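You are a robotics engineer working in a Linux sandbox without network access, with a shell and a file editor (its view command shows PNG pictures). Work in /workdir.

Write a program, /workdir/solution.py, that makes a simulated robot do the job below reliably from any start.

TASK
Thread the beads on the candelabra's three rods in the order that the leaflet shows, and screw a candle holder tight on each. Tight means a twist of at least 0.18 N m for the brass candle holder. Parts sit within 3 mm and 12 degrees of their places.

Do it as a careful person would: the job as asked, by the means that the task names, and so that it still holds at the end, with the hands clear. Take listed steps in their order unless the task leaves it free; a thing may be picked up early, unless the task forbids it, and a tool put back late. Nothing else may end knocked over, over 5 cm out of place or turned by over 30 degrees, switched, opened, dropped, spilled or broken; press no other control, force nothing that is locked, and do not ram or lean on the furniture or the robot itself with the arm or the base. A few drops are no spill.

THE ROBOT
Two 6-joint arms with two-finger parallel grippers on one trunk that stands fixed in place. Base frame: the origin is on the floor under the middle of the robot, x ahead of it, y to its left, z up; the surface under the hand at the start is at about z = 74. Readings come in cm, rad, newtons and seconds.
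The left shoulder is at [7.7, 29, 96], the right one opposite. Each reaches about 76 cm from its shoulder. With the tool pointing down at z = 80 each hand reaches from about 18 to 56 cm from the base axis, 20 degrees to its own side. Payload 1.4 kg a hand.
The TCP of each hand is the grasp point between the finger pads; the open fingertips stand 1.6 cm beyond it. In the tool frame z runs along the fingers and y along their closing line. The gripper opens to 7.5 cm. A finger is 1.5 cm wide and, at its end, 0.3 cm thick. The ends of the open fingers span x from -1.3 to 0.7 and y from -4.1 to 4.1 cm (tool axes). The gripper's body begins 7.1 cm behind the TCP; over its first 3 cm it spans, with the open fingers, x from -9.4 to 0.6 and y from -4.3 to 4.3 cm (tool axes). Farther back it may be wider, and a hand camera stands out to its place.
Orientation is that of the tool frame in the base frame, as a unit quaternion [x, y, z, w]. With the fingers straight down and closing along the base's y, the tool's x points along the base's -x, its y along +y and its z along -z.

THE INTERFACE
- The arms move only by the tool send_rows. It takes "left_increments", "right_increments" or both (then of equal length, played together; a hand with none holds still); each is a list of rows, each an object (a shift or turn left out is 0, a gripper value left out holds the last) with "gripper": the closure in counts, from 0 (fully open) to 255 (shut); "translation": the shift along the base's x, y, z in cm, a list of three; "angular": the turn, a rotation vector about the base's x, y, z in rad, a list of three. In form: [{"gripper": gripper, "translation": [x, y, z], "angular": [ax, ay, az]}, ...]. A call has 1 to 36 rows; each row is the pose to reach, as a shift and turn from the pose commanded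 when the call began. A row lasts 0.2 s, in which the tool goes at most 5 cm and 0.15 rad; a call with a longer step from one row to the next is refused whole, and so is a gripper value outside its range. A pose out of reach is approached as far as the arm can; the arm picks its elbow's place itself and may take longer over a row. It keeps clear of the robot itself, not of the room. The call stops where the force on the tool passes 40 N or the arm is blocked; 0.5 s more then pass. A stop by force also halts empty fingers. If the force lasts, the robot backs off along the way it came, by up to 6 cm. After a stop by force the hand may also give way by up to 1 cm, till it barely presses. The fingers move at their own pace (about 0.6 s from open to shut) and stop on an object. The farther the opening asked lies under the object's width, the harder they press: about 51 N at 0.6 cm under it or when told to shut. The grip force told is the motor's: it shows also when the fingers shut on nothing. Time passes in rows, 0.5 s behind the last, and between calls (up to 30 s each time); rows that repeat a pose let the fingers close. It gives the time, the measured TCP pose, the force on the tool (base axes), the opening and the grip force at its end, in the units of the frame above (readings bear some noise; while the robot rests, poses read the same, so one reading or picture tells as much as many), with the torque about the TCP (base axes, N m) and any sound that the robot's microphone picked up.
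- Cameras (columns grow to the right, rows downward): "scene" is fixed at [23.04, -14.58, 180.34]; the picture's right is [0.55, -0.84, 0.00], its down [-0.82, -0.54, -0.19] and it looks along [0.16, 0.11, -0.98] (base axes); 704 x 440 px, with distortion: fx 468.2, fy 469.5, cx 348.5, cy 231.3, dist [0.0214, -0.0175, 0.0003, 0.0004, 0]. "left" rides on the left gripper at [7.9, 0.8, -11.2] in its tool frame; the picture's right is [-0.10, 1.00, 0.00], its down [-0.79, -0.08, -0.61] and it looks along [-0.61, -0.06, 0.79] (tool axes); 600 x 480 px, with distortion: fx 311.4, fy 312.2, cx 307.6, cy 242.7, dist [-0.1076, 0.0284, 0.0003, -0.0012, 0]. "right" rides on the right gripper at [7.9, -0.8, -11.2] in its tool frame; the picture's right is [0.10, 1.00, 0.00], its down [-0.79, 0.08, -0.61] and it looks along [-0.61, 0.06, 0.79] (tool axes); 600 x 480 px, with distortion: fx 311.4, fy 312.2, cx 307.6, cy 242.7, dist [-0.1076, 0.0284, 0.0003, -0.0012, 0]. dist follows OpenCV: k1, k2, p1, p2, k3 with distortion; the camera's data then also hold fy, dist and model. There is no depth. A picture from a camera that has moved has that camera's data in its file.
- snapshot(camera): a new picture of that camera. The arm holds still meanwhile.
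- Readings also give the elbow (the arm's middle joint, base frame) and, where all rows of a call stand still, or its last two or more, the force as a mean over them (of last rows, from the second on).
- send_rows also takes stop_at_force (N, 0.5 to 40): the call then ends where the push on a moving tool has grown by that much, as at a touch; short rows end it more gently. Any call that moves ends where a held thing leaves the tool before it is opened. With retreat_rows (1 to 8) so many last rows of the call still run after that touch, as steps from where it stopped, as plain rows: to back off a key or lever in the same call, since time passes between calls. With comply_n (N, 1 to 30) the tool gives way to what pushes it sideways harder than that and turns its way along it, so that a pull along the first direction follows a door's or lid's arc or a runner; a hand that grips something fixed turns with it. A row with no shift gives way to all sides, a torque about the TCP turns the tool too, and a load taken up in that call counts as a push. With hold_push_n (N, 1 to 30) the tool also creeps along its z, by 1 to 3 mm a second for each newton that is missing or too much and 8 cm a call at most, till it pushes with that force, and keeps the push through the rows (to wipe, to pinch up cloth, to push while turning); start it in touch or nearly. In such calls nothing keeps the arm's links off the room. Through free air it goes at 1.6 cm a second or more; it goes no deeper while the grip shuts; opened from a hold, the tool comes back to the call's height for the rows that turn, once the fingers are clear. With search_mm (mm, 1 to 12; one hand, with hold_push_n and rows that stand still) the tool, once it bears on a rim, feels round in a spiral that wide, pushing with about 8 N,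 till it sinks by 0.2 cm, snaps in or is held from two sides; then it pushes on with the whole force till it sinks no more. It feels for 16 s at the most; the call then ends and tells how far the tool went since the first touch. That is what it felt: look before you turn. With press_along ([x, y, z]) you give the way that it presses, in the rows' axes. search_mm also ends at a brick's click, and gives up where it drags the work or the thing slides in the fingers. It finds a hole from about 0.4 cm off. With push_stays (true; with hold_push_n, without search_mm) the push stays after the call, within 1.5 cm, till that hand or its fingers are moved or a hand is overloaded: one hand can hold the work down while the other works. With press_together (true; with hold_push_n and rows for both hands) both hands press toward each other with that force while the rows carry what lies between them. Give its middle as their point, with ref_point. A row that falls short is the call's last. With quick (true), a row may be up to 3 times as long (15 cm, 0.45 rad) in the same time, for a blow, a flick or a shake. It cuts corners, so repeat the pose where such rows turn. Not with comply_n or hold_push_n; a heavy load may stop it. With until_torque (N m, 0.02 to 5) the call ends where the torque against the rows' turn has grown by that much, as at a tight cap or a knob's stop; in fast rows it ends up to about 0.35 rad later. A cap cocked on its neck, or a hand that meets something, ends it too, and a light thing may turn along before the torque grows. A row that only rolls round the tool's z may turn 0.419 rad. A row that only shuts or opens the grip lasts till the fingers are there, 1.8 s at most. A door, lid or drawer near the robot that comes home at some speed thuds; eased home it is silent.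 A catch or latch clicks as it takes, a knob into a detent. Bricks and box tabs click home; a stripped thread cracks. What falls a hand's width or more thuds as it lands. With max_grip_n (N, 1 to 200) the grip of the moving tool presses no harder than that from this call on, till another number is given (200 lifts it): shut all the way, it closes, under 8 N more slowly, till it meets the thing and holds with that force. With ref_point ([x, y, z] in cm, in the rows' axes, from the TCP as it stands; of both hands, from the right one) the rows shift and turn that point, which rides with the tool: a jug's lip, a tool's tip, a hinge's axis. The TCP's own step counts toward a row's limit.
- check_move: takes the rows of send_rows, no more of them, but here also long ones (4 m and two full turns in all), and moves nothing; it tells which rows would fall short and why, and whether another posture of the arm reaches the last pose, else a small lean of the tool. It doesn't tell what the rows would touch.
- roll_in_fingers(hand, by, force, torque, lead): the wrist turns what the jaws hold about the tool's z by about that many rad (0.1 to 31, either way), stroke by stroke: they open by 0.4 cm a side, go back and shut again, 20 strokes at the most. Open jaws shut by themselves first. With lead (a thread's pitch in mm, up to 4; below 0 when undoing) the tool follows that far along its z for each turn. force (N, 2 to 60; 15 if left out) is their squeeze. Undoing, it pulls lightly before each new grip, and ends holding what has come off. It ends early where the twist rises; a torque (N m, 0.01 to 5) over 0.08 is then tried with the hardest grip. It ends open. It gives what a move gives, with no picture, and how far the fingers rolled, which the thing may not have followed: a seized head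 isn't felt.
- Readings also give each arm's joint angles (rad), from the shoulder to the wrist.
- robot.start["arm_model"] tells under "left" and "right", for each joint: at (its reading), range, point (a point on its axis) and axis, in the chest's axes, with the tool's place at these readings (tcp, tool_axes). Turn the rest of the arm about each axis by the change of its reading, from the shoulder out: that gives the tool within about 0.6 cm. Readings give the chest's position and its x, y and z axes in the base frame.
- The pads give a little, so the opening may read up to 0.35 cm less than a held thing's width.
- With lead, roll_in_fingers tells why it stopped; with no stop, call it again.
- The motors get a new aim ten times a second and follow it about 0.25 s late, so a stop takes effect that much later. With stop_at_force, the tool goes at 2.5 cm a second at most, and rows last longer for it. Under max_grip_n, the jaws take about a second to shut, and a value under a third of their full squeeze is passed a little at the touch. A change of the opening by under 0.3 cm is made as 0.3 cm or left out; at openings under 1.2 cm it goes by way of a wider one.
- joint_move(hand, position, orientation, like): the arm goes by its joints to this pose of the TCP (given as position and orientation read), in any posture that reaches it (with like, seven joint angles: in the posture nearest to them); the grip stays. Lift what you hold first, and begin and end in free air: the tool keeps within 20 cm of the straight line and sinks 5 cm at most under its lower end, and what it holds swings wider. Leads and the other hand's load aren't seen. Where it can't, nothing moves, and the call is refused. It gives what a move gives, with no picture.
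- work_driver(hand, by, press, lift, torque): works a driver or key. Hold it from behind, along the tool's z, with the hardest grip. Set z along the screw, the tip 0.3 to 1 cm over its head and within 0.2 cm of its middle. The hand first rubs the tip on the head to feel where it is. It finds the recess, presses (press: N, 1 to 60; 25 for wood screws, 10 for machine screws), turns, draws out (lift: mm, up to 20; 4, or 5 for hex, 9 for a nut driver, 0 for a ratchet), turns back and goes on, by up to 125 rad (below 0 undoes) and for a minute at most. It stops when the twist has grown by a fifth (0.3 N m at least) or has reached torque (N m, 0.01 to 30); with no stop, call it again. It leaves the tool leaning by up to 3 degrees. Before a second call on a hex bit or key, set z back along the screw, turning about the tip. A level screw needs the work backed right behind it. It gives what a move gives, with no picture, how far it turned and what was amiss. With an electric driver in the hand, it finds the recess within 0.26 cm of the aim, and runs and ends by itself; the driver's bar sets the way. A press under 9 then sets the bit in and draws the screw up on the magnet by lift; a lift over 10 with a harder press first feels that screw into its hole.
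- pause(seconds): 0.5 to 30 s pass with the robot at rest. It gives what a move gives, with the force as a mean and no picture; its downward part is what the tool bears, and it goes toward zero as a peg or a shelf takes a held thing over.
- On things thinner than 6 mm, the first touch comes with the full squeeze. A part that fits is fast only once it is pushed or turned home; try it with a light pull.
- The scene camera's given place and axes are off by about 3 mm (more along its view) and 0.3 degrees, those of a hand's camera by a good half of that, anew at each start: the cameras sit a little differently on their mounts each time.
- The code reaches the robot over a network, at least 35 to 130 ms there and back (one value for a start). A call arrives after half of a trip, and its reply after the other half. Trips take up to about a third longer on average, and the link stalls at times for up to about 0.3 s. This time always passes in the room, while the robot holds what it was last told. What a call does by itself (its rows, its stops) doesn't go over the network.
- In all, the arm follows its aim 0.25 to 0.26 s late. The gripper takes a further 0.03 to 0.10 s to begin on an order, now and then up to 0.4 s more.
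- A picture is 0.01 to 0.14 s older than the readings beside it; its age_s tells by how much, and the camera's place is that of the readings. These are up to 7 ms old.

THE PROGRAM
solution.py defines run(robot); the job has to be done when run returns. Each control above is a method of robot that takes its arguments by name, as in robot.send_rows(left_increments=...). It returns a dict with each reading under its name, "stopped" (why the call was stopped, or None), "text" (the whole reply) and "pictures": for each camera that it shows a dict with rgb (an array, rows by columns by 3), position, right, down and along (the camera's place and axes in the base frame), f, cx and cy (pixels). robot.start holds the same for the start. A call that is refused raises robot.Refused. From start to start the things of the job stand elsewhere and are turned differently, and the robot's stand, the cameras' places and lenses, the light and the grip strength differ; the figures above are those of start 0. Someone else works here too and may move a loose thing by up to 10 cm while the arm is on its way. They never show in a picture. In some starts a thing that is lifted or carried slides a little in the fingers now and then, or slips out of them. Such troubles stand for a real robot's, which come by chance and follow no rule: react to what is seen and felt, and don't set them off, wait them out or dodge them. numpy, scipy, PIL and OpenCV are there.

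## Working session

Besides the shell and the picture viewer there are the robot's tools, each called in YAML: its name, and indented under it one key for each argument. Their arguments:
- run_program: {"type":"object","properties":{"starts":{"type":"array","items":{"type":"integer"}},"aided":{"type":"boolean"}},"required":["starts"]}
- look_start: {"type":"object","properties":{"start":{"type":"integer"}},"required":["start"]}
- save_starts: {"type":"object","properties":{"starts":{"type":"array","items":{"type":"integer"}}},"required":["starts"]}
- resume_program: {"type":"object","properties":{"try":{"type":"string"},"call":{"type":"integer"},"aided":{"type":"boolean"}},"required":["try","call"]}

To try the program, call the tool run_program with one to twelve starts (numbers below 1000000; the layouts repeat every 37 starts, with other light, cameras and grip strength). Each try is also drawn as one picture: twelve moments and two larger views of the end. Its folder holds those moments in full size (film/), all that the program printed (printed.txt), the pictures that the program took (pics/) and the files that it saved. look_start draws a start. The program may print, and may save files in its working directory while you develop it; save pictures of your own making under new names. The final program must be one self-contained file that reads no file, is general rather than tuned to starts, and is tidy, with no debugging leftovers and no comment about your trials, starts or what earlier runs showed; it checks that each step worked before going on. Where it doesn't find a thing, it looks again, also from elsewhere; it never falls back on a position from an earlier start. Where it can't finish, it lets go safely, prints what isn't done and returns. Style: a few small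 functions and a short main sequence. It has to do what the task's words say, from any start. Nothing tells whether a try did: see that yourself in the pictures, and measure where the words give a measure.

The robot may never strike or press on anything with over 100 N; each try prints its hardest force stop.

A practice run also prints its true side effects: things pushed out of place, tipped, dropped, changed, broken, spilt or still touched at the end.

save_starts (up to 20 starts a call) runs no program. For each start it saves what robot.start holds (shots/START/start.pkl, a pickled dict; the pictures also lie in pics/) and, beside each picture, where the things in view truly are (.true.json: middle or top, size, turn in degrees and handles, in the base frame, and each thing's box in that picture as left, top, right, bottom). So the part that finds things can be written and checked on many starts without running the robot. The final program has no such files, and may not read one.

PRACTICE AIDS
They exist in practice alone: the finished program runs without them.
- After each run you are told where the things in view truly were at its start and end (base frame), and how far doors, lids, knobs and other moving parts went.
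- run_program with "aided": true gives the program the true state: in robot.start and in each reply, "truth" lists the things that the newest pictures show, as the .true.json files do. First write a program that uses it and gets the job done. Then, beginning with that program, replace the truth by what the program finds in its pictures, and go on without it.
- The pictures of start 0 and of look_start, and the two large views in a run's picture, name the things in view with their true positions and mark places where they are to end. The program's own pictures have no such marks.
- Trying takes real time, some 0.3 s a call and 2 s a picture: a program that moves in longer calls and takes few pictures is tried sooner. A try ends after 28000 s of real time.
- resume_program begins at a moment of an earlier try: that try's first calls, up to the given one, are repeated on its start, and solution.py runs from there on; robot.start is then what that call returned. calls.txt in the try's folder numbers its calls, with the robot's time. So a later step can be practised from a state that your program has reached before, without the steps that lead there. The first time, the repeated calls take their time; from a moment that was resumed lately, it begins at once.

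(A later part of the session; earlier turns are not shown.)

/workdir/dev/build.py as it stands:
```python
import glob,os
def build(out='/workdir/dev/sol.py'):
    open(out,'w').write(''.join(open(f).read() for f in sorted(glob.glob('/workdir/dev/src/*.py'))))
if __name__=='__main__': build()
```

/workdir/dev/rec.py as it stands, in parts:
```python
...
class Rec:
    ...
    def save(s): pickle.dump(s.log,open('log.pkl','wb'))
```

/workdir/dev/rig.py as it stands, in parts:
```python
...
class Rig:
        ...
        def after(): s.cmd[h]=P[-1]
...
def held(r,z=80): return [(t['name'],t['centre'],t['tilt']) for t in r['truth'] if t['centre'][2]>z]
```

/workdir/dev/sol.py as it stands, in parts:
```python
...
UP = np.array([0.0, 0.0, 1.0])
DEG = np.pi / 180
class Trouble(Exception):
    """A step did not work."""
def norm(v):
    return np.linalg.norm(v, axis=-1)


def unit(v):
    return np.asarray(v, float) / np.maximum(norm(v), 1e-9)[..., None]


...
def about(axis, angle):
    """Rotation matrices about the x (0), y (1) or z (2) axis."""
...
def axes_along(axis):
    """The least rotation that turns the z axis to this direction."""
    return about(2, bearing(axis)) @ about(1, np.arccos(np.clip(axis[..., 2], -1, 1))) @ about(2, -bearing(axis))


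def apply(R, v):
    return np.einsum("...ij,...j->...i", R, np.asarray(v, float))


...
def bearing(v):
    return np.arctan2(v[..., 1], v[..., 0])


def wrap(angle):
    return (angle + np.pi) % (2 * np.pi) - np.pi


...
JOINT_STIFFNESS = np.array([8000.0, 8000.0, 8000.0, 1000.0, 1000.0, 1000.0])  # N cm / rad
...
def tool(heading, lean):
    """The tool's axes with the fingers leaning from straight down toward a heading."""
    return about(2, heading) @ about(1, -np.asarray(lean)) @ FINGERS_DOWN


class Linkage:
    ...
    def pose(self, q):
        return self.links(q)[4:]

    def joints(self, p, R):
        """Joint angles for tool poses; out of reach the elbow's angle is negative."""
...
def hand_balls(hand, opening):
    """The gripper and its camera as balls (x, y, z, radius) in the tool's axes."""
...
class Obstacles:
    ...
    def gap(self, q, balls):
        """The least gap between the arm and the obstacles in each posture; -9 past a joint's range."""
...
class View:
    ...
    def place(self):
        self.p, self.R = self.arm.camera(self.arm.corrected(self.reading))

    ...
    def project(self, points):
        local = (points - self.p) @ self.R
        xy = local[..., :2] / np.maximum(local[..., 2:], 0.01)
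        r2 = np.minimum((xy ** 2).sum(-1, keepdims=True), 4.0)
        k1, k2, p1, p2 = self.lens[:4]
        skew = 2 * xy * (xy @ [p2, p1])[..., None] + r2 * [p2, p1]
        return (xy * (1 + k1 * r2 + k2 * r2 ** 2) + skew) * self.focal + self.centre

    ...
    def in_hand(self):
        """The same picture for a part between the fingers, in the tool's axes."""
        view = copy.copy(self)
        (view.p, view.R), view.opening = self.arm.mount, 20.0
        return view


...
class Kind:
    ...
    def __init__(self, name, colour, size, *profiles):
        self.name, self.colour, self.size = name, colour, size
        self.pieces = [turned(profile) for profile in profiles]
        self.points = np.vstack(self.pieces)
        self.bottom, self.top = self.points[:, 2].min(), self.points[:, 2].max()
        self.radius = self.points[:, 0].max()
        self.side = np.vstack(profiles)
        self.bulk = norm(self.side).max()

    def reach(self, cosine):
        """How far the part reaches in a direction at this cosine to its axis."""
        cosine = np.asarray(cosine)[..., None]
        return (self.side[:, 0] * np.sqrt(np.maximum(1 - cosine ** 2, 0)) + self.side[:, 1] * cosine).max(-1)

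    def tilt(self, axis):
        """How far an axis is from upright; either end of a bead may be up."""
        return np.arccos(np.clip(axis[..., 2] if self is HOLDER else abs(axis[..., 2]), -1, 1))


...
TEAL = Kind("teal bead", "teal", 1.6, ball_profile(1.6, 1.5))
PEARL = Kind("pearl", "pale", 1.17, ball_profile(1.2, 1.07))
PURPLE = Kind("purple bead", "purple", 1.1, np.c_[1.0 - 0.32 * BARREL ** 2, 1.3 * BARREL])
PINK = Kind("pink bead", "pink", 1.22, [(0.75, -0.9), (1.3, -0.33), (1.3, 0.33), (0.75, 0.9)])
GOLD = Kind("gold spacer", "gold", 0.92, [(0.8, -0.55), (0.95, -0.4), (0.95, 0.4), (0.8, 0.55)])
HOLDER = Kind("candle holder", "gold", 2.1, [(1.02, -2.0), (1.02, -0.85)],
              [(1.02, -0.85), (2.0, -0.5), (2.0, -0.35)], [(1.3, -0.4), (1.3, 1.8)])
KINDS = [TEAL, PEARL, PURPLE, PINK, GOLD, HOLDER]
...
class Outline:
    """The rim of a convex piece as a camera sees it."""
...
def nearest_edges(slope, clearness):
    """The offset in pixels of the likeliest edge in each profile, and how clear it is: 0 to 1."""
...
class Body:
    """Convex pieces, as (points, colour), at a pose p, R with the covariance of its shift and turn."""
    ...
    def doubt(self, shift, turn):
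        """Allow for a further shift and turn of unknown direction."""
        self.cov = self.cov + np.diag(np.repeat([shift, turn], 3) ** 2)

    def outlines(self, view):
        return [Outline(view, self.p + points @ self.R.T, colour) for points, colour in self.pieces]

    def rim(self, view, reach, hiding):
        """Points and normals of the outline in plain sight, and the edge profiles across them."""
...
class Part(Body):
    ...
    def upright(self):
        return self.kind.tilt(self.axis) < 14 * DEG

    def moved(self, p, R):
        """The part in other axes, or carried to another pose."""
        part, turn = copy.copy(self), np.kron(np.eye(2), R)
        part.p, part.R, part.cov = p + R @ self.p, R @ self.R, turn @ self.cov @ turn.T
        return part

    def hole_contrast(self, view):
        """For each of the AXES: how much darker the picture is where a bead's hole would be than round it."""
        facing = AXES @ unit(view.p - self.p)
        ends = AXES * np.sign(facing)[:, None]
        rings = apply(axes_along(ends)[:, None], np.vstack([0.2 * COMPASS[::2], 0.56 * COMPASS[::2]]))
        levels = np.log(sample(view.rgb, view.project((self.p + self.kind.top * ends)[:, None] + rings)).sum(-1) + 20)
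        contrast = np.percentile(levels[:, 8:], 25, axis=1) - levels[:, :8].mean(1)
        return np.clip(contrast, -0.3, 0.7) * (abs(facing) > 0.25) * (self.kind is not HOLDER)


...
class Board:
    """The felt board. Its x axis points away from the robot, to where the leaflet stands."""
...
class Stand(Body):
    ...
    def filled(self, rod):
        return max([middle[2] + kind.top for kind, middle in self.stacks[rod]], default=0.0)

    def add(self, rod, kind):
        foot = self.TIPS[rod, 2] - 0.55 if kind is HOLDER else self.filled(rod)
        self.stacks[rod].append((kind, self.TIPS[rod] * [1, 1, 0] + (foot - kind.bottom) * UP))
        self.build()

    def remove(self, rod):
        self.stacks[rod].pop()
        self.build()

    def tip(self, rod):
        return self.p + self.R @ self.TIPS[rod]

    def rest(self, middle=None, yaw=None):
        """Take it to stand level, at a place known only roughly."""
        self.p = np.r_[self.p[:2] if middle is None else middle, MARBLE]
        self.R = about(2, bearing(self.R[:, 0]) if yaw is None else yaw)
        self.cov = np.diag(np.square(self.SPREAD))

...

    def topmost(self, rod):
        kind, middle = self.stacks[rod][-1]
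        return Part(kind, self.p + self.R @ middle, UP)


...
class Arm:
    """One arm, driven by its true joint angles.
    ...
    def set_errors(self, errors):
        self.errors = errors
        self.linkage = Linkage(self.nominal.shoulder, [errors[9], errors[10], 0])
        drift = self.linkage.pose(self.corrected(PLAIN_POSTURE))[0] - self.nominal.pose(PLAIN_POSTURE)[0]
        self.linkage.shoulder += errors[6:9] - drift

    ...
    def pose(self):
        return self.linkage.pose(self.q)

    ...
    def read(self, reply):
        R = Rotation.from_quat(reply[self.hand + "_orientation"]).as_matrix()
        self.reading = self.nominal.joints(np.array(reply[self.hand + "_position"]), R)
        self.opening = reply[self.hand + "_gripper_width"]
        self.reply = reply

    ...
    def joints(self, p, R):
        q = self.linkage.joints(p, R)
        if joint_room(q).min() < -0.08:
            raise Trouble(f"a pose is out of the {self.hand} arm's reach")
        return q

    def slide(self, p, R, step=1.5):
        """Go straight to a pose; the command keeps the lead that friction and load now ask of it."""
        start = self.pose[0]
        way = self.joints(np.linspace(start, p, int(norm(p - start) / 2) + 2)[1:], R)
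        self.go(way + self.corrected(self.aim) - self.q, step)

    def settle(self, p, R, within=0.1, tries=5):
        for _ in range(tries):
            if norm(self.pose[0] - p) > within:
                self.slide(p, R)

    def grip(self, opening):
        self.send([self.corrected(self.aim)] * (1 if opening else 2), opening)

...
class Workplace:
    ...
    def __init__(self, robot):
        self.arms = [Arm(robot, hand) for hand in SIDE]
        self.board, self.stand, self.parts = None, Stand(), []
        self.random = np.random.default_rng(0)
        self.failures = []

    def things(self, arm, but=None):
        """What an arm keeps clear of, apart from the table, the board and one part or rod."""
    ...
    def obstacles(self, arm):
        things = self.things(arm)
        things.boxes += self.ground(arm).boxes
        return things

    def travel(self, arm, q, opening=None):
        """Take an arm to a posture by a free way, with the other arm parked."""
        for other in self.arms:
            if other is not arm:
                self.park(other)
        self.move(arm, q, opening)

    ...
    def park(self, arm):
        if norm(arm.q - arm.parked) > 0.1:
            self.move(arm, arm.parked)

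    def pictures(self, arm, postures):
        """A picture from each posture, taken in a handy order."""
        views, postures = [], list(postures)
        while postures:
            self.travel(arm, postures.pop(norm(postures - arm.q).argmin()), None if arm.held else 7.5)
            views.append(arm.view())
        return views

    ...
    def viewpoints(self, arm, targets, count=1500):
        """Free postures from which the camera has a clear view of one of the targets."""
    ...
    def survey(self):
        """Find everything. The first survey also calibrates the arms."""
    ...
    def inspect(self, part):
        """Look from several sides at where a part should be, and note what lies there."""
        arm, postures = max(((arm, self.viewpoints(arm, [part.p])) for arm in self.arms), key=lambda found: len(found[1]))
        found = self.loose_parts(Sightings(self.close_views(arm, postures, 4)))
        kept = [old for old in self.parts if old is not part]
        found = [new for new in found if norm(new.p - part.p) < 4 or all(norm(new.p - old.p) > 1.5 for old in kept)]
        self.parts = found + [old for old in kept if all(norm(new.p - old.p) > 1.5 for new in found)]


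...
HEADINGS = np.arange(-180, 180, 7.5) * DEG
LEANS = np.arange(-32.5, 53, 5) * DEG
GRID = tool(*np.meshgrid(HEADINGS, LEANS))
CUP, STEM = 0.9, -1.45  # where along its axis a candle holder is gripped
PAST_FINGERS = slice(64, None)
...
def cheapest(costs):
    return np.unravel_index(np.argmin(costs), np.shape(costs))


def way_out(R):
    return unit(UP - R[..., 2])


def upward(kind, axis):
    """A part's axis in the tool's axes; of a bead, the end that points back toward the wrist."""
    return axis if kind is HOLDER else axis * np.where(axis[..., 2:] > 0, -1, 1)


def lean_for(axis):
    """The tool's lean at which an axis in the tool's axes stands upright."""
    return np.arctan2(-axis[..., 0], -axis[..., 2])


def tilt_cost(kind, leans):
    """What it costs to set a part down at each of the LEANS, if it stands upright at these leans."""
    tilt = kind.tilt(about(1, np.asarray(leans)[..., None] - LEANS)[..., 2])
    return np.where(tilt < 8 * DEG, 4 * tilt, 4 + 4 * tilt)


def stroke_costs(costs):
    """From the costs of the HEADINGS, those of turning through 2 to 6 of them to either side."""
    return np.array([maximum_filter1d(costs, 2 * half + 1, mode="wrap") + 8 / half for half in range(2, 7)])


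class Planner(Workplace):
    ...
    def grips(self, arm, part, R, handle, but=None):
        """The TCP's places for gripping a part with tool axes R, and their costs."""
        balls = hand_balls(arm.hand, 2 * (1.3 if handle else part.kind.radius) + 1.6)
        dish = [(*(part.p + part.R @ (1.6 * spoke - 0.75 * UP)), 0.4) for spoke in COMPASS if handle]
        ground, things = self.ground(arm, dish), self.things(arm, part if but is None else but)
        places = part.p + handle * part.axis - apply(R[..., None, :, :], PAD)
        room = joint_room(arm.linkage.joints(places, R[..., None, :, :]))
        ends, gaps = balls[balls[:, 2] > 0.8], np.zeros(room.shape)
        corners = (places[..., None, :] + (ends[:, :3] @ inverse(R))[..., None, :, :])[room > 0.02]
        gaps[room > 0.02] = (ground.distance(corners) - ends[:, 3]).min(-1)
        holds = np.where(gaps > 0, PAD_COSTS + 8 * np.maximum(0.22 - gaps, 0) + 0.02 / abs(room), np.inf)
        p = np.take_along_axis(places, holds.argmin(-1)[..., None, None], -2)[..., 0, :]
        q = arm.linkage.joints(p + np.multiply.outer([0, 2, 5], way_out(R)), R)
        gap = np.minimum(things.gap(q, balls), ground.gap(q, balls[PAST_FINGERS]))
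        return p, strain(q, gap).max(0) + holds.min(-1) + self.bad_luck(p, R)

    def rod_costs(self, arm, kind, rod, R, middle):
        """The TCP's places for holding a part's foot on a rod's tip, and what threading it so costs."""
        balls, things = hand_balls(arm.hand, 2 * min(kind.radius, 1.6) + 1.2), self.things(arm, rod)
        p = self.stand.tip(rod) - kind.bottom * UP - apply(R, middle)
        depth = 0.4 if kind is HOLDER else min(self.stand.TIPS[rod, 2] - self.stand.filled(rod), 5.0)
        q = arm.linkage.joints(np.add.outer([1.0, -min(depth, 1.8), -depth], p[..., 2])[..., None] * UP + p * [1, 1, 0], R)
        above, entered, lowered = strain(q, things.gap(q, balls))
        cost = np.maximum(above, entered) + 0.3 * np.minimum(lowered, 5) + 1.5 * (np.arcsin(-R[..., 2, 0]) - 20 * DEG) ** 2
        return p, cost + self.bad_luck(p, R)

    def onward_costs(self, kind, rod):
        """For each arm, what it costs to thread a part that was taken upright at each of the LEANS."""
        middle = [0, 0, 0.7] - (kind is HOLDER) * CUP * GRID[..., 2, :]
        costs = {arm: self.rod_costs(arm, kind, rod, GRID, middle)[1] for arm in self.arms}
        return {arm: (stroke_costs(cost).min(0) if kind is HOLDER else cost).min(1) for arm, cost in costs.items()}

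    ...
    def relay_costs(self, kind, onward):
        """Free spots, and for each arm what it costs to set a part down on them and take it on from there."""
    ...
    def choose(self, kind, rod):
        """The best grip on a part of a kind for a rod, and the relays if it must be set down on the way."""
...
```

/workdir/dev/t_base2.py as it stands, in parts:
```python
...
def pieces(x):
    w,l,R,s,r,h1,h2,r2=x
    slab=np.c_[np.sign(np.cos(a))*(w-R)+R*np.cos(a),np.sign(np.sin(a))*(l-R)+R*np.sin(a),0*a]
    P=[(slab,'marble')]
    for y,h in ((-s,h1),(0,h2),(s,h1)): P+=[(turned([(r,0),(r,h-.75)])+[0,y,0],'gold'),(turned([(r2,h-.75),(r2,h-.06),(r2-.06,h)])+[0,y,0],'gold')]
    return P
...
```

```bash
cd /workdir/dev && python3 - <<'E'
def sub(f,a,b):
    s=open('src/'+f).read(); assert s.count(a)==1,(f,a,s.count(a)); open('src/'+f,'w').write(s.replace(a,b))
sub('e_arm.py','''    def grip(self, opening):
''','''    def feel_down(self, p, R, depth):
        """Sink in short steps to a depth under p, or until the tool presses lightly. Tells how deep it got."""
        for _ in range(int((self.pose[0][2] - p[2] + depth + 1.8) / 0.3)):
            if p[2] - self.pose[0][2] < depth:
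                self.slide(np.r_[p[:2], self.pose[0][2] - 0.3], R)
        return p[2] - self.pose[0][2]

    def swing(self, pivot, p, R, angles, push=0.0, **options):
        """Turn a pose about the upright through a pivot, one angle to a row, pushing down with a force."""
        turns = about(2, angles)
        q = self.joints(pivot + apply(turns, p - pivot), turns @ R)
        levers = (self.linkage.pose(q[:, None] + 1e-4 * np.eye(6))[0] - self.linkage.pose(q[:, None])[0])[..., 2] / 1e-4
        return self.send(q - push * levers / JOINT_STIFFNESS, **options)

    def grip(self, opening):
''')
E
cat > src/h_job.py <<'E'


# ---------------------------------------------------------------- taking, threading and screwing

NUDGES = [0, 0.28, -0.28, 0.55, -0.55]  # along the line of sight, where the camera judges a place worst
PITCH = 0.1


def level_axes(held):
    """For each of the HEADINGS, the tool's axes with which a held part stands upright."""
    axis = upward(held.kind, held.axis)
    R = tool(0, lean_for(axis))
    return about(2, HEADINGS) @ axes_along(R @ axis).T @ R


def best_stroke(costs):
    """Cost, index of the first heading and angle of the best clockwise stroke, from the costs of the HEADINGS."""
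    costs = stroke_costs(costs)
    size, *others, middle = cheapest(costs)
    return costs.min(), (*others, (middle + size + 2) % len(HEADINGS)), 2 * (size + 2) * (HEADINGS[1] - HEADINGS[0])


def arc(begin, end, step):
    return np.linspace(begin, end, int(abs(end - begin) / step) + 2)[1:]


class Job(Planner):
    def reach_for(self, arm, part, R, handle, but=None):
        """Bring the open fingers round a part, steering by pictures. Gives the TCP's place."""
        p = self.grips(arm, part, R, handle, but)[0]
        self.attempt, offset = (p, R), p - part.p
        self.travel(arm, arm.joints(p + 5 * way_out(R), R), part.kind.width + 1.6)
        for distance in (1.8, 0):
            part.doubt(0.15, 0.02)
            if part.fit(arm.view()) < 0.4:
                raise Trouble(f"a {part.kind.name} is not where it was seen")
            arm.slide(part.p + offset + distance * way_out(R), R)
        arm.settle(part.p + offset, R)
        return part.p + offset

    def pick(self, arm, part, R, handle):
        self.suspect = part
        self.reach_for(arm, part, R, handle)
        p, axes = arm.pose
        arm.grip(0)
        if arm.opening < 0.8:
            raise Trouble(f"the fingers missed a {part.kind.name}")
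        self.parts.remove(part)
        arm.held, self.suspect = part.moved(-p @ axes, axes.T), None
        arm.held.centre_in_fingers()
        arm.slide(p + 5 * way_out(R), R)
        self.check_hold(arm, arm.view())

    def check_hold(self, arm, view):
        """See how the held part sits now, as it may slide in the fingers."""
        arm.held.doubt(0.15, 0.01)
        arm.held.centre_in_fingers()
        if arm.opening < 0.8 or arm.held.fit(view.in_hand(), 14) < 0.35:
            raise Trouble(f"a {arm.held.kind.name} has slipped")

    def put_down(self, arm, relays):
        """Set the held part down on a free spot, as nearly upright as the arm can."""
        held, (spots, costs) = arm.held, relays
        lean = lean_for(held.axis)
        spot, row, column = cheapest(costs[arm] + tilt_cost(held.kind, lean)[:, None])
        R = GRID[row, column]
        if held.kind.tilt(R @ held.axis) < 12 * DEG:
            R = level_axes(held)[column]
        balls = arm.balls(arm.opening + 1.2)[:-1]
        height = max(held.kind.reach(-R[2] @ held.axis) - R[2] @ held.p, (balls[:, 3] - balls[:, :3] @ R[2]).max())
        p = spots[spot] - R @ held.p * [1, 1, 0] + height * UP
        self.attempt = p, R
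        self.travel(arm, arm.joints(p + 4 * way_out(R), R))
        self.check_hold(arm, arm.view())
        arm.slide(p + 0.6 * UP, R)
        arm.feel_down(p, R, 0.05)
        self.suspect = arm.held.moved(*arm.pose)
        self.parts.append(self.suspect)
        self.release(arm)
        arm.slide(p + 5 * way_out(R), R)
        self.inspect(self.suspect)
        self.suspect = None

    def release(self, arm):
        arm.held = None
        arm.grip(arm.opening + 1.3)

    def look_at_stand(self, arm):
        """Refit the candelabra, and the part that is held, to a new picture."""
        view, hiding = arm.view(), []
        if arm.held:
            self.check_hold(arm, view)
            hiding = arm.held.moved(*arm.pose).outlines(view)
        self.stand.doubt(0.12, 0.003)
        if self.stand.fit(view, 12, hiding) < 0.45:
            self.lost = True
            raise Trouble("the candelabra is not where it was seen")
        return view

    def look_from_near(self, arm, target, q, skip=0):
        postures = self.viewpoints(arm, [target])
        if len(postures):
            self.travel(arm, postures[np.argsort(norm(postures - q))[min(skip, len(postures) - 1)]])
        return self.look_at_stand(arm)

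    def on_tip(self, arm, rod, R):
        return self.stand.tip(rod) - arm.held.kind.bottom * UP - R @ arm.held.p

    def enter(self, arm, rod, R, enough, depth):
        """Set the held part over a rod's tip and let it sink on, trying nearby places if it does not."""
        self.attempt = self.on_tip(arm, rod, R), R
        self.stand.rest()
        self.look_from_near(arm, self.stand.tip(rod) - 5.5 * UP, arm.linkage.joints(*self.attempt))
        self.travel(arm, arm.joints(self.on_tip(arm, rod, R) + 1.5 * UP, R))
        for nudge in NUDGES:
            for _ in range(2):
                self.look_at_stand(arm)
                p = self.on_tip(arm, rod, R) - nudge * unit(R[:, 0] * [1, 1, 0])
                arm.settle(p + 0.5 * UP, R)
            if arm.feel_down(p, R, depth) > enough:
                self.look_at_stand(arm)
                if norm((arm.pose[0] - self.on_tip(arm, rod, arm.pose[1]))[:2]) < 0.5:
                    return
            arm.go([arm.joints(np.r_[arm.pose[0][:2], p[2] + 1], R)], 1)
        raise Trouble(f"a {arm.held.kind.name} would not go on its rod")

    def thread(self, arm, rod, R):
        """Thread the held bead, take it down the rod as far as the hand can follow, and let it go."""
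        self.enter(arm, rod, R, 0.7, 1.0)
        top, p = self.on_tip(arm, rod, R)[2], arm.pose[0]
        way = p - np.arange(0, p[2] - top + self.stand.TIPS[rod, 2] - self.stand.filled(rod) - 0.25, 0.1)[:, None] * UP
        q, balls = arm.linkage.joints(way, R), hand_balls(arm.hand, arm.opening + 1.3)
        free = (self.things(arm, rod).gap(q, balls) > 0.7) & (self.things(arm).gap(q, balls[PAST_FINGERS]) > 0.7)
        arm.slide(np.vstack([p, way[np.cumprod(free) > 0]])[-1], R, 0.5)
        self.release(arm)
        arm.slide(np.r_[p[:2], top + 1], R, 1.0)

    def start_holder(self, arm, rod, R, stroke):
        """Set the held candle holder on a rod's thread and give it a first turn."""
        self.enter(arm, rod, R, 0.18, 0.45)
        p, R = arm.pose
        arm.swing(p + R @ arm.held.p, p, R, arc(0, -stroke, 0.08), 3)
        arm.go([arm.q])
        self.release(arm)
        arm.slide(arm.pose[0] + 4 * way_out(arm.pose[1]), arm.pose[1])

    def is_on(self, arm, kind, rod):
        """Look whether a part has come to lie on top of a rod's stack, and if so note it."""
        self.stand.add(rod, kind)
        try:
            for skip in (0, 40, 120):
                view = self.look_from_near(arm, self.stand.topmost(rod).p, arm.q, skip)
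                if self.stand.topmost(rod).fit(view, 4, self.stand.outlines(view, but=rod)) > 0.45:
                    return True
        except Trouble:
            self.stand.remove(rod)
            raise
        self.stand.remove(rod)
        return False

    def advance(self, kind, rod):
        """Take a part, unless one is held, and put it on the rod or on a spot on the way. Tells if it is on."""
        arm, relays = next((arm for arm in self.arms if arm.held), None), None
        if not arm:
            (_, arm, part, R, handle), relays = self.choose(kind, rod)
            if not part.upright and part is not self.inspected:
                return self.inspect(part)
            self.pick(arm, part, R, handle)
        R = level_axes(arm.held)
        costs = self.rod_costs(arm, kind, rod, R, arm.held.p)[1]
        cost, heading, stroke = best_stroke(costs) if kind is HOLDER else (costs.min(), costs.argmin(), 0)
        if relays or cost > 12:
            return self.put_down(arm, relays or self.relay_costs(kind, self.onward_costs(kind, rod)))
        if kind is HOLDER:
            self.start_holder(arm, rod, R[heading], stroke)
        else:
            self.thread(arm, rod, R[heading])
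        if not self.is_on(arm, kind, rod):
            raise Trouble(f"the {kind.name} is not seen on its rod")
        return True

    def tighten(self, rod):
        """Screw a candle holder down stroke by stroke, until it resists while the hand presses the candelabra down."""
        holder = self.stand.topmost(rod)
        liking = 3 * (LEANS[:, None] - 25 * DEG) ** 2
        (_, start, stroke), arm = min(((best_stroke(self.grips(arm, holder, GRID, CUP, rod)[1] + liking), arm)
                                       for arm in self.arms), key=lambda found: found[0][0])
        R = GRID[start]
        p, snug = self.reach_for(arm, holder, R, CUP, rod), False
        for _ in range(int(45 / stroke)):
            arm.grip(0)
            if abs(arm.opening - 2.5) > 0.3:
                raise Trouble("the fingers missed the candle holder")
            if snug:
                tight = arm.swing(holder.p, p, R, np.r_[0, 0, arc(0, -0.5, 0.04)], 6, until_torque=0.25)
            else:
                tight = arm.swing(holder.p, p, R, arc(0, -stroke, 0.08), until_torque=0.12)
            turned = wrap(bearing(arm.pose[1][:, 1]) - bearing(R[:, 1]))
            arm.swing(holder.p, p, R, [turned])
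            arm.grip(3.8)
            if snug and tight:
                return arm.slide(arm.pose[0] + 4 * way_out(arm.pose[1]), arm.pose[1])
            p, snug = p + turned / (2 * np.pi) * PITCH * UP, tight
            arm.swing(holder.p, p, R, arc(turned, 0, 0.12))
            arm.settle(p, R, 0.12, 2)
        raise Trouble("a candle holder does not get tight")
E
python3 - <<'E'
def sub(f,a,b):
    f='/workdir/dev/src/'+f
    s=open(f).read(); assert s.count(a)==1,(f,a,s.count(a)); open(f,'w').write(s.replace(a,b))
sub('c_parts.py','''        self.radius = self.points[:, 0].max()
''','''        self.radius, self.width = self.points[:, 0].max(), 2 * self.pieces[-1][:, 0].max()
''')
sub('g_plan.py','hand_balls(arm.hand, 2 * (1.3 if handle else part.kind.radius) + 1.6)','hand_balls(arm.hand, part.kind.width + 1.6)')
sub('g_plan.py','hand_balls(arm.hand, 2 * min(kind.radius, 1.6) + 1.2)','hand_balls(arm.hand, kind.width + 1.2)')
sub('d_fit.py','''    def hole_contrast(self, view):''','''    def centre_in_fingers(self):
        """In the tool's axes: the pads hold a part midway between them, and square to them."""
        if abs(self.axis[1]) < 0.7 and self.kind not in (TEAL, PEARL):
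            self.R = axes_along(unit(self.axis * [1, 0, 1]))
        free = np.array([1, 0, 1, 1, 1, 1])
        self.p, self.cov = self.p * free[:3], self.cov * np.outer(free, free) + np.diag(1 - free) * 0.03 ** 2

    def hole_contrast(self, view):''')
sub('d_scene.py','''    def topmost(self, rod):''','''    def others(self, view, rod):
        """The outlines of what is on the other rods."""
        return [Outline(view, self.p + (middle + kind.points) @ self.R.T, kind.colour)
                for other, stack in enumerate(self.stacks) if other != rod for kind, middle in stack]

    def topmost(self, rod):''')
sub('h_job.py','self.stand.outlines(view, but=rod)','self.stand.others(view, rod)')
sub('f_world.py','''        self.failures = []
''','''        self.failures, self.attempt, self.suspect, self.inspected, self.lost = [], None, None, [], False
''')
sub('f_world.py','''        self.parts = found + [old for old in kept''','''        self.inspected += found
        self.parts = found + [old for old in kept''')
sub('h_job.py','part is not self.inspected','part not in self.inspected')
E
cat >> src/h_job.py <<'E'

    def missing(self, kind):
        known = [part.kind for part in self.parts + [arm.held for arm in self.arms if arm.held]]
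        known += [placed for stack in self.stand.stacks for placed, _ in stack]
        return sum(len(rods) for step, rods in ORDER if step is kind) - known.count(kind)

    def back_off(self, arm):
        """Go straight up until the hand is clear of the things, or as high as the arm reaches."""
        if arm.held and arm.opening < 0.8:
            arm.held = None
        if not arm.held and arm.opening < 3.6:
            arm.grip(arm.opening + 1.3)
        p, R = arm.pose
        q = arm.linkage.joints(p + np.arange(0, 15, 0.5)[:, None] * UP, R)
        gaps = np.minimum(self.obstacles(arm).gap(q, arm.balls()), 2.0)
        if gaps.argmax():
            arm.go(q[1:gaps.argmax() + 1])

    def recover(self):
        """After a trouble: get clear, and find out anew where things are."""
        self.failures += [self.attempt] * (self.attempt is not None)
        for arm in self.arms:
            self.back_off(arm)
        if self.suspect and not self.lost:
            self.inspect(self.suspect)
        if self.lost or any(self.missing(kind) > 0 for kind in KINDS):
            self.survey()
        self.attempt, self.suspect, self.lost = None, None, False
E
cat > src/z_main.py <<'E'


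# ---------------------------------------------------------------- the job

LEFT, MIDDLE, RIGHT = range(3)
ORDER = [(GOLD, [LEFT, MIDDLE, RIGHT]), (TEAL, [LEFT, RIGHT]), (PURPLE, [MIDDLE]),
         (PINK, [LEFT, RIGHT]), (PEARL, [LEFT, MIDDLE, RIGHT]), (TEAL, [MIDDLE]),
         (PURPLE, [LEFT, RIGHT]), (PEARL, [MIDDLE]), (PINK, [MIDDLE]), (GOLD, [MIDDLE]),
         (HOLDER, [LEFT, RIGHT, MIDDLE])]


def persist(job, step):
    """Repeat a step until it tells that it is done, recovering from troubles on the way."""
    trouble = None
    for _ in range(12):
        try:
            if trouble:
                job.recover()
            trouble = None
            if step():
                return
        except Trouble as error:
            trouble = error
    raise trouble or Trouble("a step did not come to its end")


def run(robot):
    job = Job(robot)
    job.survey()
    for kind, rods in ORDER:
        for rod in rods:
            job.failures = []
            persist(job, lambda: job.advance(kind, rod))
            if kind is HOLDER:
                persist(job, lambda: job.tighten(rod) or True)
    for arm in job.arms:
        job.park(arm)
E
cat > /workdir/dev/wrap.py <<'E'
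"""development wrapper: logs what sol.py does"""
import sys,time,pickle,traceback,os,shutil,importlib.util
sys.path.insert(0,'/workdir/dev')
from rec import Rec
import numpy as np
np.set_printoptions(precision=2,suppress=True,linewidth=200)
def instrument(sol,rec):
    S=dict(depth=0,fits=[],job=None,t0=time.time())
    def say(*a): print('%4d %s'%(len(rec.log),' '*S['depth']),*a,flush=True)
    def short(x):
        if isinstance(x,sol.Arm): return x.hand[0]
        if isinstance(x,sol.Part): return '%s@%s/%d'%(x.kind.name[:4],x.p,x.kind.tilt(x.axis)/sol.DEG)
        if isinstance(x,sol.Kind): return x.name[:4]
        if isinstance(x,np.ndarray) and x.shape==(3,3): return 'h%d/l%d'%(np.arctan2(-x[0,1],x[1,1])/sol.DEG,np.arcsin(-x[2,0])/sol.DEG)
        if isinstance(x,float): return '%.2f'%x
        if isinstance(x,(int,np.integer,bool,np.ndarray)) or x is None: return str(x)
        return '.'
    def trace(cls,name,after=None,quiet=False):
        f=getattr(cls,name,None)
        if f is None: return
        def g(self,*a,**k):
            if isinstance(self,sol.Job): S['job']=self
            if not quiet: say(name,*map(short,a))
            S['depth']+=1
            try: r=f(self,*a,**k)
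            except sol.Trouble as t:
                if not getattr(t,'said',0): say('!! TROUBLE',t); t.said=1
                raise
            finally: S['depth']-=1
            if after: after(self,r,*a,**k)
            return r
        setattr(cls,name,g)
    def stock(j,*a):
        say('stock',[sum(p.kind is k for p in j.parts) for k in sol.KINDS],'stand',j.stand.p,'%.1f'%(sol.bearing(j.stand.R[:,0])/sol.DEG),*[short(p) for p in j.parts if not p.upright])
    def state(j,r,*a):
        if r: pickle.dump(snapshot(j),open('state_%04d.pkl'%len(rec.log),'wb')); say('done t=%.0f real=%.0f stand'%(j.arms[0].reply['time_s'],time.time()-S['t0']),j.stand.p,'%.1f'%(sol.bearing(j.stand.R[:,0])/sol.DEG))
    def snapshot(j):
        return dict(E=[a.errors for a in j.arms],W=[a.wood for a in j.arms],aim=[a.aim for a in j.arms],board=j.board.__dict__,stand=(j.stand.p,j.stand.R,[[sol.KINDS.index(k) for k,_ in s] for s in j.stand.stacks]),parts=[(sol.KINDS.index(p.kind),p.p,p.axis) for p in j.parts])
    for n in ('pick','put_down','thread','start_holder','recover','back_off','wiggle','let_go'): trace(sol.Job,n,quiet=n=='back_off')
    trace(sol.Job,'advance',state); trace(sol.Job,'tighten',lambda j,r,*a:state(j,True))
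    trace(sol.Job,'survey',lambda j,r,*a:(stock(j),state(j,True))); trace(sol.Job,'inspect',stock)
    trace(sol.Job,'is_on',lambda j,r,*a:say('is_on',r),True)
    trace(sol.Arm,'feel_down',lambda a,r,p,R,d:say('feel_down %.2f of %.2f, off'%(r,d),(a.pose[0]-p)[:2],'F',a.reply[a.hand+'_ft_force']),True)
    trace(sol.Arm,'grip',lambda a,r,o:o or say('grip %.2f'%a.opening),True)
    trace(sol.Arm,'swing',lambda a,r,*x,**k:k and say('swing',k,r,a.reply['stopped'],a.reply[a.hand+'_wrist_torque'],a.reply[a.hand+'_ft_force']),True)
    send=sol.Arm.send
    def send2(self,*a,**k):
        try: return send(self,*a,**k)
        finally:
            if self.reply.get('heard'): say('HEARD',self.reply['heard'])
    sol.Arm.send=send2
    view=sol.Arm.view
    def view2(self):
        v=view(self); v.n=len(rec.log)-1; v.truth=rec.log[-1]['r'].get('truth'); return v
    sol.Arm.view=view2
    fit=sol.Body.fit
    def fit2(self,v,search=10,hiding=()):
        p0,R0=self.p.copy(),self.R.copy(); r=fit(self,v,search,hiding)
        if search!=7:
            name=self.kind.name[:4] if isinstance(self,sol.Part) else 'stand'; hand=v.opening==20
            say('fit',name+('*' if hand else ''),'%.2f'%r,self.p,'moved',self.p-p0,'turn %.1f'%(sol.norm(self.R[:,2]-R0[:,2])/sol.DEG))
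            f=self.rim(v,3,hiding)
            if f:
                o,c=sol.nearest_edges(*f[2:]); S['fits'].append(dict(n=v.n,name=name,hand=hand,r=r,p=self.p.copy(),R=self.R.copy(),u=np.float32(v.project(f[0])),good=c*(abs(o)<1)>.5,pose=v.arm.pose,arm=v.arm.hand))
        return r
    sol.Body.fit=fit2
    return S
def load():
    shutil.copy('/workdir/dev/sol.py','sol_used.txt')
    spec=importlib.util.spec_from_file_location('sol','/workdir/dev/sol.py'); sol=importlib.util.module_from_spec(spec); spec.loader.exec_module(sol); return sol
def restore(sol,job,f):
    d=pickle.load(open(f,'rb'))
    for a,e,w,aim in zip(job.arms,d['E'],d['W'],d['aim']): a.set_errors(e); a.wood=w; a.aim=aim
    job.board=sol.Board.__new__(sol.Board); job.board.__dict__=d['board']
    job.stand.p,job.stand.R,st=d['stand']
    for rod,s in enumerate(st):
        for k in s: job.stand.add(rod,sol.KINDS[k])
    job.parts=[sol.Part(sol.KINDS[k],p,a) for k,p,a in d['parts']]
def go(robot,main=None):
    sol=load(); rec=Rec(robot); S=instrument(sol,rec)
    try: main(sol,rec) if main else sol.run(rec)
    except Exception: print(traceback.format_exc()[-1500:])
    finally: rec.save(); pickle.dump(S['fits'],open('fits.pkl','wb'))
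E
cat > /workdir/solution.py <<'E'
import sys; sys.path.insert(0,'/workdir/dev')
import wrap
def main(sol,robot):
    sol.ORDER_ALL=sol.ORDER
    job=sol.Job(robot); job.survey()
    for kind,rods in sol.ORDER[:2]:
        for rod in rods:
            job.advance(kind,rod)
def run(robot): wrap.go(robot,main)
E
python3 build.py; python3 -c "import sol"
```

```text
(no output)
```

run_program:
  starts: [0]
  aided: true

```text
start 0: the program ran to its end; ended at 283 s after 236 calls; force stops 0; side effects: none; picture: runs/018_start0/film.png
truly, at the start (base frame, cm): candelabra base middle [47.6, -1.6, 83.5], turned -80.0 degrees; gold spacer bead middle [47.3, 20.6, 75.6], turned 93.0 degrees; large teal bead middle [46.8, -21.4, 76.6], turned -117.0 degrees; pink faceted bead middle [55.6, -32.9, 76.0], turned -118.0 degrees; large cream pearl middle [46.6, 35.3, 75.1], turned -170.0 degrees; purple barrel bead middle [54.7, -18.6, 76.4], turned -24.0 degrees; gold spacer bead middle [31.0, 18.8, 75.6], turned 26.0 degrees; purple barrel bead middle [54.9, -22.8, 76.4], turned 43.0 degrees; large cream pearl middle [37.7, 30.8, 76.2], turned -159.0 degrees; large teal bead middle [41.4, -32.1, 76.6], turned 43.0 degrees; large cream pearl middle [44.8, 15.2, 76.2], turned -174.0 degrees; pink faceted bead middle [28.6, -24.3, 74.9], turned -23.0 degrees; gold spacer bead middle [64.5, -24.2, 74.5], turned 23.0 degrees; gold spacer bead middle [40.2, -23.8, 75.6], turned -162.0 degrees; large teal bead middle [38.8, 5.2, 76.6], turned -68.0 degrees; pink faceted bead middle [31.6, 27.5, 76.0], turned -73.0 degrees
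truly, at the end (base frame, cm): candelabra base middle [47.6, -1.6, 83.5], turned -80.0 degrees; gold spacer bead middle [46.2, 6.1, 77.8], turned 44.0 degrees; large teal bead middle [48.9, -9.2, 79.9], turned -111.0 degrees; pink faceted bead middle [55.6, -32.9, 76.0], turned -118.0 degrees; large cream pearl middle [46.6, 35.3, 75.1], turned -170.0 degrees; purple barrel bead middle [54.7, -18.6, 76.4], turned -24.0 degrees; gold spacer bead middle [48.9, -9.2, 77.8], turned -19.0 degrees; purple barrel bead middle [54.9, -22.8, 76.4], turned 43.0 degrees; large cream pearl middle [37.7, 30.8, 76.2], turned -159.0 degrees; large teal bead middle [41.4, -32.1, 76.6], turned 43.0 degrees; large cream pearl middle [44.8, 15.2, 76.2], turned -174.0 degrees; gold spacer bead middle [64.5, -24.2, 74.5], turned 23.0 degrees; gold spacer bead middle [47.6, -1.5, 77.8], turned -140.0 degrees; large teal bead middle [46.2, 6.1, 79.9], turned -96.0 degrees; pink faceted bead middle [31.6, 27.5, 76.0], turned -73.0 degrees; large cream pearl middle [64.4, -29.5, 75.1], turned -166.0 degrees
ick l teal@[38.83  5.03 76.6 ]/0 h7/l27 0
 165    fit teal 0.89 [39.    5.   76.45] moved [ 0.17 -0.02 -0.15] turn 0.0
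 167    fit teal 0.52 [39.1   5.03 76.37] moved [ 0.1   0.03 -0.08] turn 0.2
 169    grip 3.02
 171    fit teal* 0.91 [-0.03 -0.01  0.31] moved [-0.07 -0.01 -0.06] turn 0.6
 171   thread l 0 h-22/l27
 173    fit teal* 0.92 [-0.07 -0.01  0.34] moved [-0.04 -0.01  0.03] turn 0.9
 173    fit stand 0.90 [47.71 -1.68 76.94] moved [ 0.    0.01 -0.16] turn 0.3
 175    fit teal* 0.91 [-0.09 -0.    0.36] moved [-0.02 -0.    0.02] turn 0.3
 175    fit stand 0.92 [47.87 -1.75 77.06] moved [ 0.16 -0.07  0.12] turn 0.1
 181    fit teal* 0.90 [-0.09 -0.    0.37] moved [-0.   -0.    0.01] turn 0.3
 181    fit stand 0.93 [47.68 -1.84 77.02] moved [-0.19 -0.09 -0.04] turn 0.1
 194    feel_down 1.20 of 1.00, off [0.12 0.01] F [-1.3, 0.8, 1.0]
 195    fit teal* 0.87 [-0.12 -0.    0.41] moved [-0.03 -0.    0.04] turn 0.4
 195    fit stand 0.93 [47.65 -1.79 77.  ] moved [-0.03  0.06 -0.02] turn 0.1
 200    fit stand 0.86 [47.65 -1.91 77.09] moved [ 0.   -0.12  0.09] turn 0.1
 200    fit teal 0.96 [46.53  5.7  79.46] moved [ 0.2  -0.08 -0.19] turn 0.1
 200   is_on True
 200  done t=246 real=211 stand [47.65 -1.91 77.09] 9.8
 200  advance teal 2
 200   pick r teal@[ 46.95 -21.52  76.6 ]/0 h14/l22 0
 203    fit teal 0.98 [ 46.96 -21.32  76.6 ] moved [ 0.   0.2 -0. ] turn 0.3
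 205    fit teal 0.94 [ 47.2  -21.33  76.17] moved [ 0.24 -0.   -0.42] turn 0.6
 212    grip 3.02
 214    fit teal* 0.92 [0.05 0.03 0.31] moved [ 0.2   0.03 -0.2 ] turn 0.3
 214   thread r 2 h22/l21
 216    fit teal* 0.91 [0.07 0.02 0.24] moved [ 0.02  0.02 -0.07] turn 0.5
 216    fit stand 0.92 [47.65 -1.51 76.95] moved [-0.01  0.4  -0.15] turn 0.2
 218    fit teal* 0.93 [0.07 0.02 0.24] moved [-0.    0.02  0.  ] turn 0.5
 218    fit stand 0.91 [47.67 -1.52 76.96] moved [ 0.02 -0.    0.  ] turn 0.1
 224    fit teal* 0.90 [0.11 0.02 0.2 ] moved [ 0.04  0.02 -0.04] turn 0.2
 224    fit stand 0.91 [47.85 -1.68 77.08] moved [ 0.18 -0.16  0.12] turn 0.1
 231    feel_down 1.08 of 1.00, off [-0.05  0.06] F [6.8, 4.4, 1.2]
 232    fit teal* 0.94 [0.08 0.02 0.23] moved [-0.03  0.02  0.03] turn 0.4
 232    fit stand 0.90 [47.73 -1.64 76.95] moved [-0.12  0.05 -0.13] turn 0.1
 237    fit stand 0.88 [47.66 -1.49 77.01] moved [-0.06  0.15  0.07] turn 0.0
 237    fit teal 0.92 [49.21 -9.14 79.53] moved [ 0.21  0.03 -0.08] turn 0.1
 237   is_on True
 237  done t=251 real=243 stand [47.66 -1.49 77.01] 10.0
```

```bash
cd /workdir && head -90 runs/018_start0/printed.txt | cut -c1-150
```

```text
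   1  survey
  68  stock [3, 4, 3, 3, 4, 3] stand [47.5 -1.5 77.1] 9.7
  68  done t=100 real=76 stand [47.5 -1.5 77.1] 9.7
  68  advance gold 0
  68   pick l gold@[47.22 20.42 75.65]/0 h37/l17 0
  70    fit gold 0.89 [47.4  20.43 75.51] moved [ 0.18  0.02 -0.14] turn 0.4
  72    fit gold 0.84 [47.42 20.54 75.48] moved [ 0.02  0.11 -0.03] turn 0.4
  74    grip 1.75
  76    fit gold* 0.76 [-0.12  0.01  1.34] moved [-0.01  0.01  0.08] turn 0.4
  76   thread l 0 h-14/l16
  78    fit gold* 0.74 [-0.14  0.    1.38] moved [-0.02  0.    0.04] turn 0.7
  78    fit stand 0.89 [47.73 -1.8  77.02] moved [ 0.23 -0.3  -0.08] turn 0.3
  80    fit gold* 0.80 [-0.17 -0.    1.42] moved [-0.03 -0.    0.04] turn 0.5
  80    fit stand 0.90 [47.85 -1.73 77.08] moved [0.12 0.07 0.06] turn 0.1
  84    fit gold* 0.79 [-0.17 -0.    1.43] moved [-0.01 -0.    0.01] turn 0.5
  84    fit stand 0.89 [47.75 -1.79 77.06] moved [-0.1  -0.05 -0.02] turn 0.1
  88    feel_down 1.07 of 1.00, off [-0.06 -0.05] F [-8.5, 6.2, -2.7]
  89    fit gold* 0.74 [-0.19 -0.01  1.45] moved [-0.01 -0.01  0.02] turn 0.4
  89    fit stand 0.89 [47.67 -1.84 77.06] moved [-0.08 -0.06 -0.  ] turn 0.2
  94    fit stand 0.89 [47.69 -1.87 77.07] moved [ 0.02 -0.02  0.01] turn 0.2
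  94    fit gold 0.88 [46.33  5.83 77.77] moved [-0.03  0.01  0.17] turn 0.1
  94   is_on True
  94  done t=134 real=106 stand [47.69 -1.87 77.07] 9.8
  94  advance gold 1
  94   pick r gold@[ 40.35 -23.94  75.65]/0 h14/l22 0
  97    fit gold 0.78 [ 40.33 -23.83  75.6 ] moved [-0.02  0.12 -0.05] turn 0.6
  99    fit gold 0.80 [ 40.35 -23.78  75.55] moved [ 0.02  0.05 -0.04] turn 0.7
 102    grip 1.75
 104    fit gold* 0.76 [-0.1  0.   1.3] moved [-0.05  0.    0.02] turn 0.7
 104   thread r 1 h37/l20
 106    fit gold* 0.79 [-0.12  0.01  1.35] moved [-0.02  0.01  0.05] turn 0.6
 106    fit stand 0.92 [47.67 -1.61 76.95] moved [-0.02  0.26 -0.15] turn 0.3
 108    fit gold* 0.84 [-0.13  0.01  1.35] moved [-0.    0.01  0.  ] turn 0.2
 108    fit stand 0.92 [47.72 -1.56 77.03] moved [0.05 0.05 0.07] turn 0.1
 114    fit gold* 0.77 [-0.11  0.02  1.34] moved [ 0.01  0.02 -0.02] turn 0.1
 114    fit stand 0.92 [47.73 -1.53 77.1 ] moved [0.01 0.03 0.07] turn 0.1
 121    feel_down 1.25 of 1.00, off [-0.    0.01] F [3.9, 2.0, 1.5]
 122    fit gold* 0.81 [-0.08  0.02  1.29] moved [ 0.03  0.02 -0.05] turn 0.2
 122    fit stand 0.91 [47.67 -1.59 77.  ] moved [-0.06 -0.06 -0.1 ] turn 0.1
 127    fit stand 0.92 [47.68 -1.5  76.99] moved [ 0.01  0.09 -0.01] turn 0.0
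 127    fit gold 0.91 [47.63 -1.47 77.73] moved [-0.04  0.03  0.18] turn 0.1
 127   is_on True
 127  done t=139 real=138 stand [47.68 -1.5  76.99] 10.0
 127  advance gold 2
 127   pick r gold@[30.96 18.62 75.65]/0 h75/l42 0
 129    fit gold 0.94 [30.83 18.82 75.59] moved [-0.14  0.2  -0.06] turn 1.3
 131    fit gold 0.93 [30.85 18.81 75.46] moved [ 0.02 -0.01 -0.13] turn 0.8
 136    grip 1.75
 138    fit gold* 0.75 [0.24 0.03 1.16] moved [ 0.02  0.03 -0.03] turn 1.0
 138   thread r 2 h29/l44
 140    fit gold* 0.83 [0.3  0.02 1.13] moved [ 0.06  0.02 -0.03] turn 0.8
 140    fit stand 0.94 [47.72 -1.73 77.07] moved [ 0.05 -0.23 -0.03] turn 0.2
 142    fit gold* 0.77 [0.28 0.02 1.15] moved [-0.01  0.02  0.02] turn 0.4
 142    fit stand 0.91 [47.74 -1.7  77.  ] moved [ 0.02  0.03 -0.07] turn 0.3
 145    fit gold* 0.86 [0.28 0.01 1.16] moved [-0.01  0.01  0.  ] turn 0.5
 145    fit stand 0.93 [47.72 -1.65 76.97] moved [-0.02  0.05 -0.03] turn 0.3
 156    feel_down 1.38 of 1.00, off [ 0.04 -0.01] F [0.8, 0.4, 0.3]
 157    fit gold* 0.73 [0.31 0.01 1.09] moved [ 0.04  0.01 -0.07] turn 0.9
 157    fit stand 0.91 [47.7  -1.65 76.99] moved [-0.02  0.    0.02] turn 0.3
 162    fit stand 0.91 [47.71 -1.69 76.97] moved [ 0.01 -0.04 -0.02] turn 0.2
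 162    fit gold 0.95 [49.07 -9.38 77.61] moved [ 0.01 -0.01  0.08] turn 0.3
 162   is_on True
 162  done t=139 real=171 stand [47.71 -1.69 76.97] 10.0
 162  advance teal 0
 162   pick l teal@[38.83  5.03 76.6 ]/0 h7/l27 0
 165    fit teal 0.89 [39.    5.   76.45] moved [ 0.17 -0.02 -0.15] turn 0.0
 167    fit teal 0.52 [39.1   5.03 76.37] moved [ 0.1   0.03 -0.08] turn 0.2
 169    grip 3.02
 171    fit teal* 0.91 [-0.03 -0.01  0.31] moved [-0.07 -0.01 -0.06] turn 0.6
 171   thread l 0 h-22/l27
 173    fit teal* 0.92 [-0.07 -0.01  0.34] moved [-0.04 -0.01  0.03] turn 0.9
 173    fit stand 0.90 [47.71 -1.68 76.94] moved [ 0.    0.01 -0.16] turn 0.3
 175    fit teal* 0.91 [-0.09 -0.    0.36] moved [-0.02 -0.    0.02] turn 0.3
 175    fit stand 0.92 [47.87 -1.75 77.06] moved [ 0.16 -0.07  0.12] turn 0.1
 181    fit teal* 0.90 [-0.09 -0.    0.37] moved [-0.   -0.    0.01] turn 0.3
 181    fit stand 0.93 [47.68 -1.84 77.02] moved [-0.19 -0.09 -0.04] turn 0.1
 194    feel_down 1.20 of 1.00, off [0.12 0.01] F [-1.3, 0.8, 1.0]
 195    fit teal* 0.87 [-0.12 -0.    0.41] moved [-0.03 -0.    0.04] turn 0.4
 195    fit stand 0.93 [47.65 -1.79 77.  ] moved [-0.03  0.06 -0.02] turn 0.1
 200    fit stand 0.86 [47.65 -1.91 77.09] moved [ 0.   -0.12  0.09] turn 0.1
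 200    fit teal 0.96 [46.53  5.7  79.46] moved [ 0.2  -0.08 -0.19] turn 0.1
 200   is_on True
 200  done t=246 real=211 stand [47.65 -1.91 77.09] 9.8
 200  advance teal 2
 200   pick r teal@[ 46.95 -21.52  76.6 ]/0 h14/l22 0
 203    fit teal 0.98 [ 46.96 -21.32  76.6 ] moved [ 0.   0.2 -0. ] turn 0.3
 205    fit teal 0.94 [ 47.2  -21.33  76.17] moved [ 0.24 -0.   -0.42] turn 0.6
 212    grip 3.02
 214    fit teal* 0.92 [0.05 0.03 0.31] moved [ 0.2   0.03 -0.2 ] turn 0.3
 214   thread r 2 h22/l21
```

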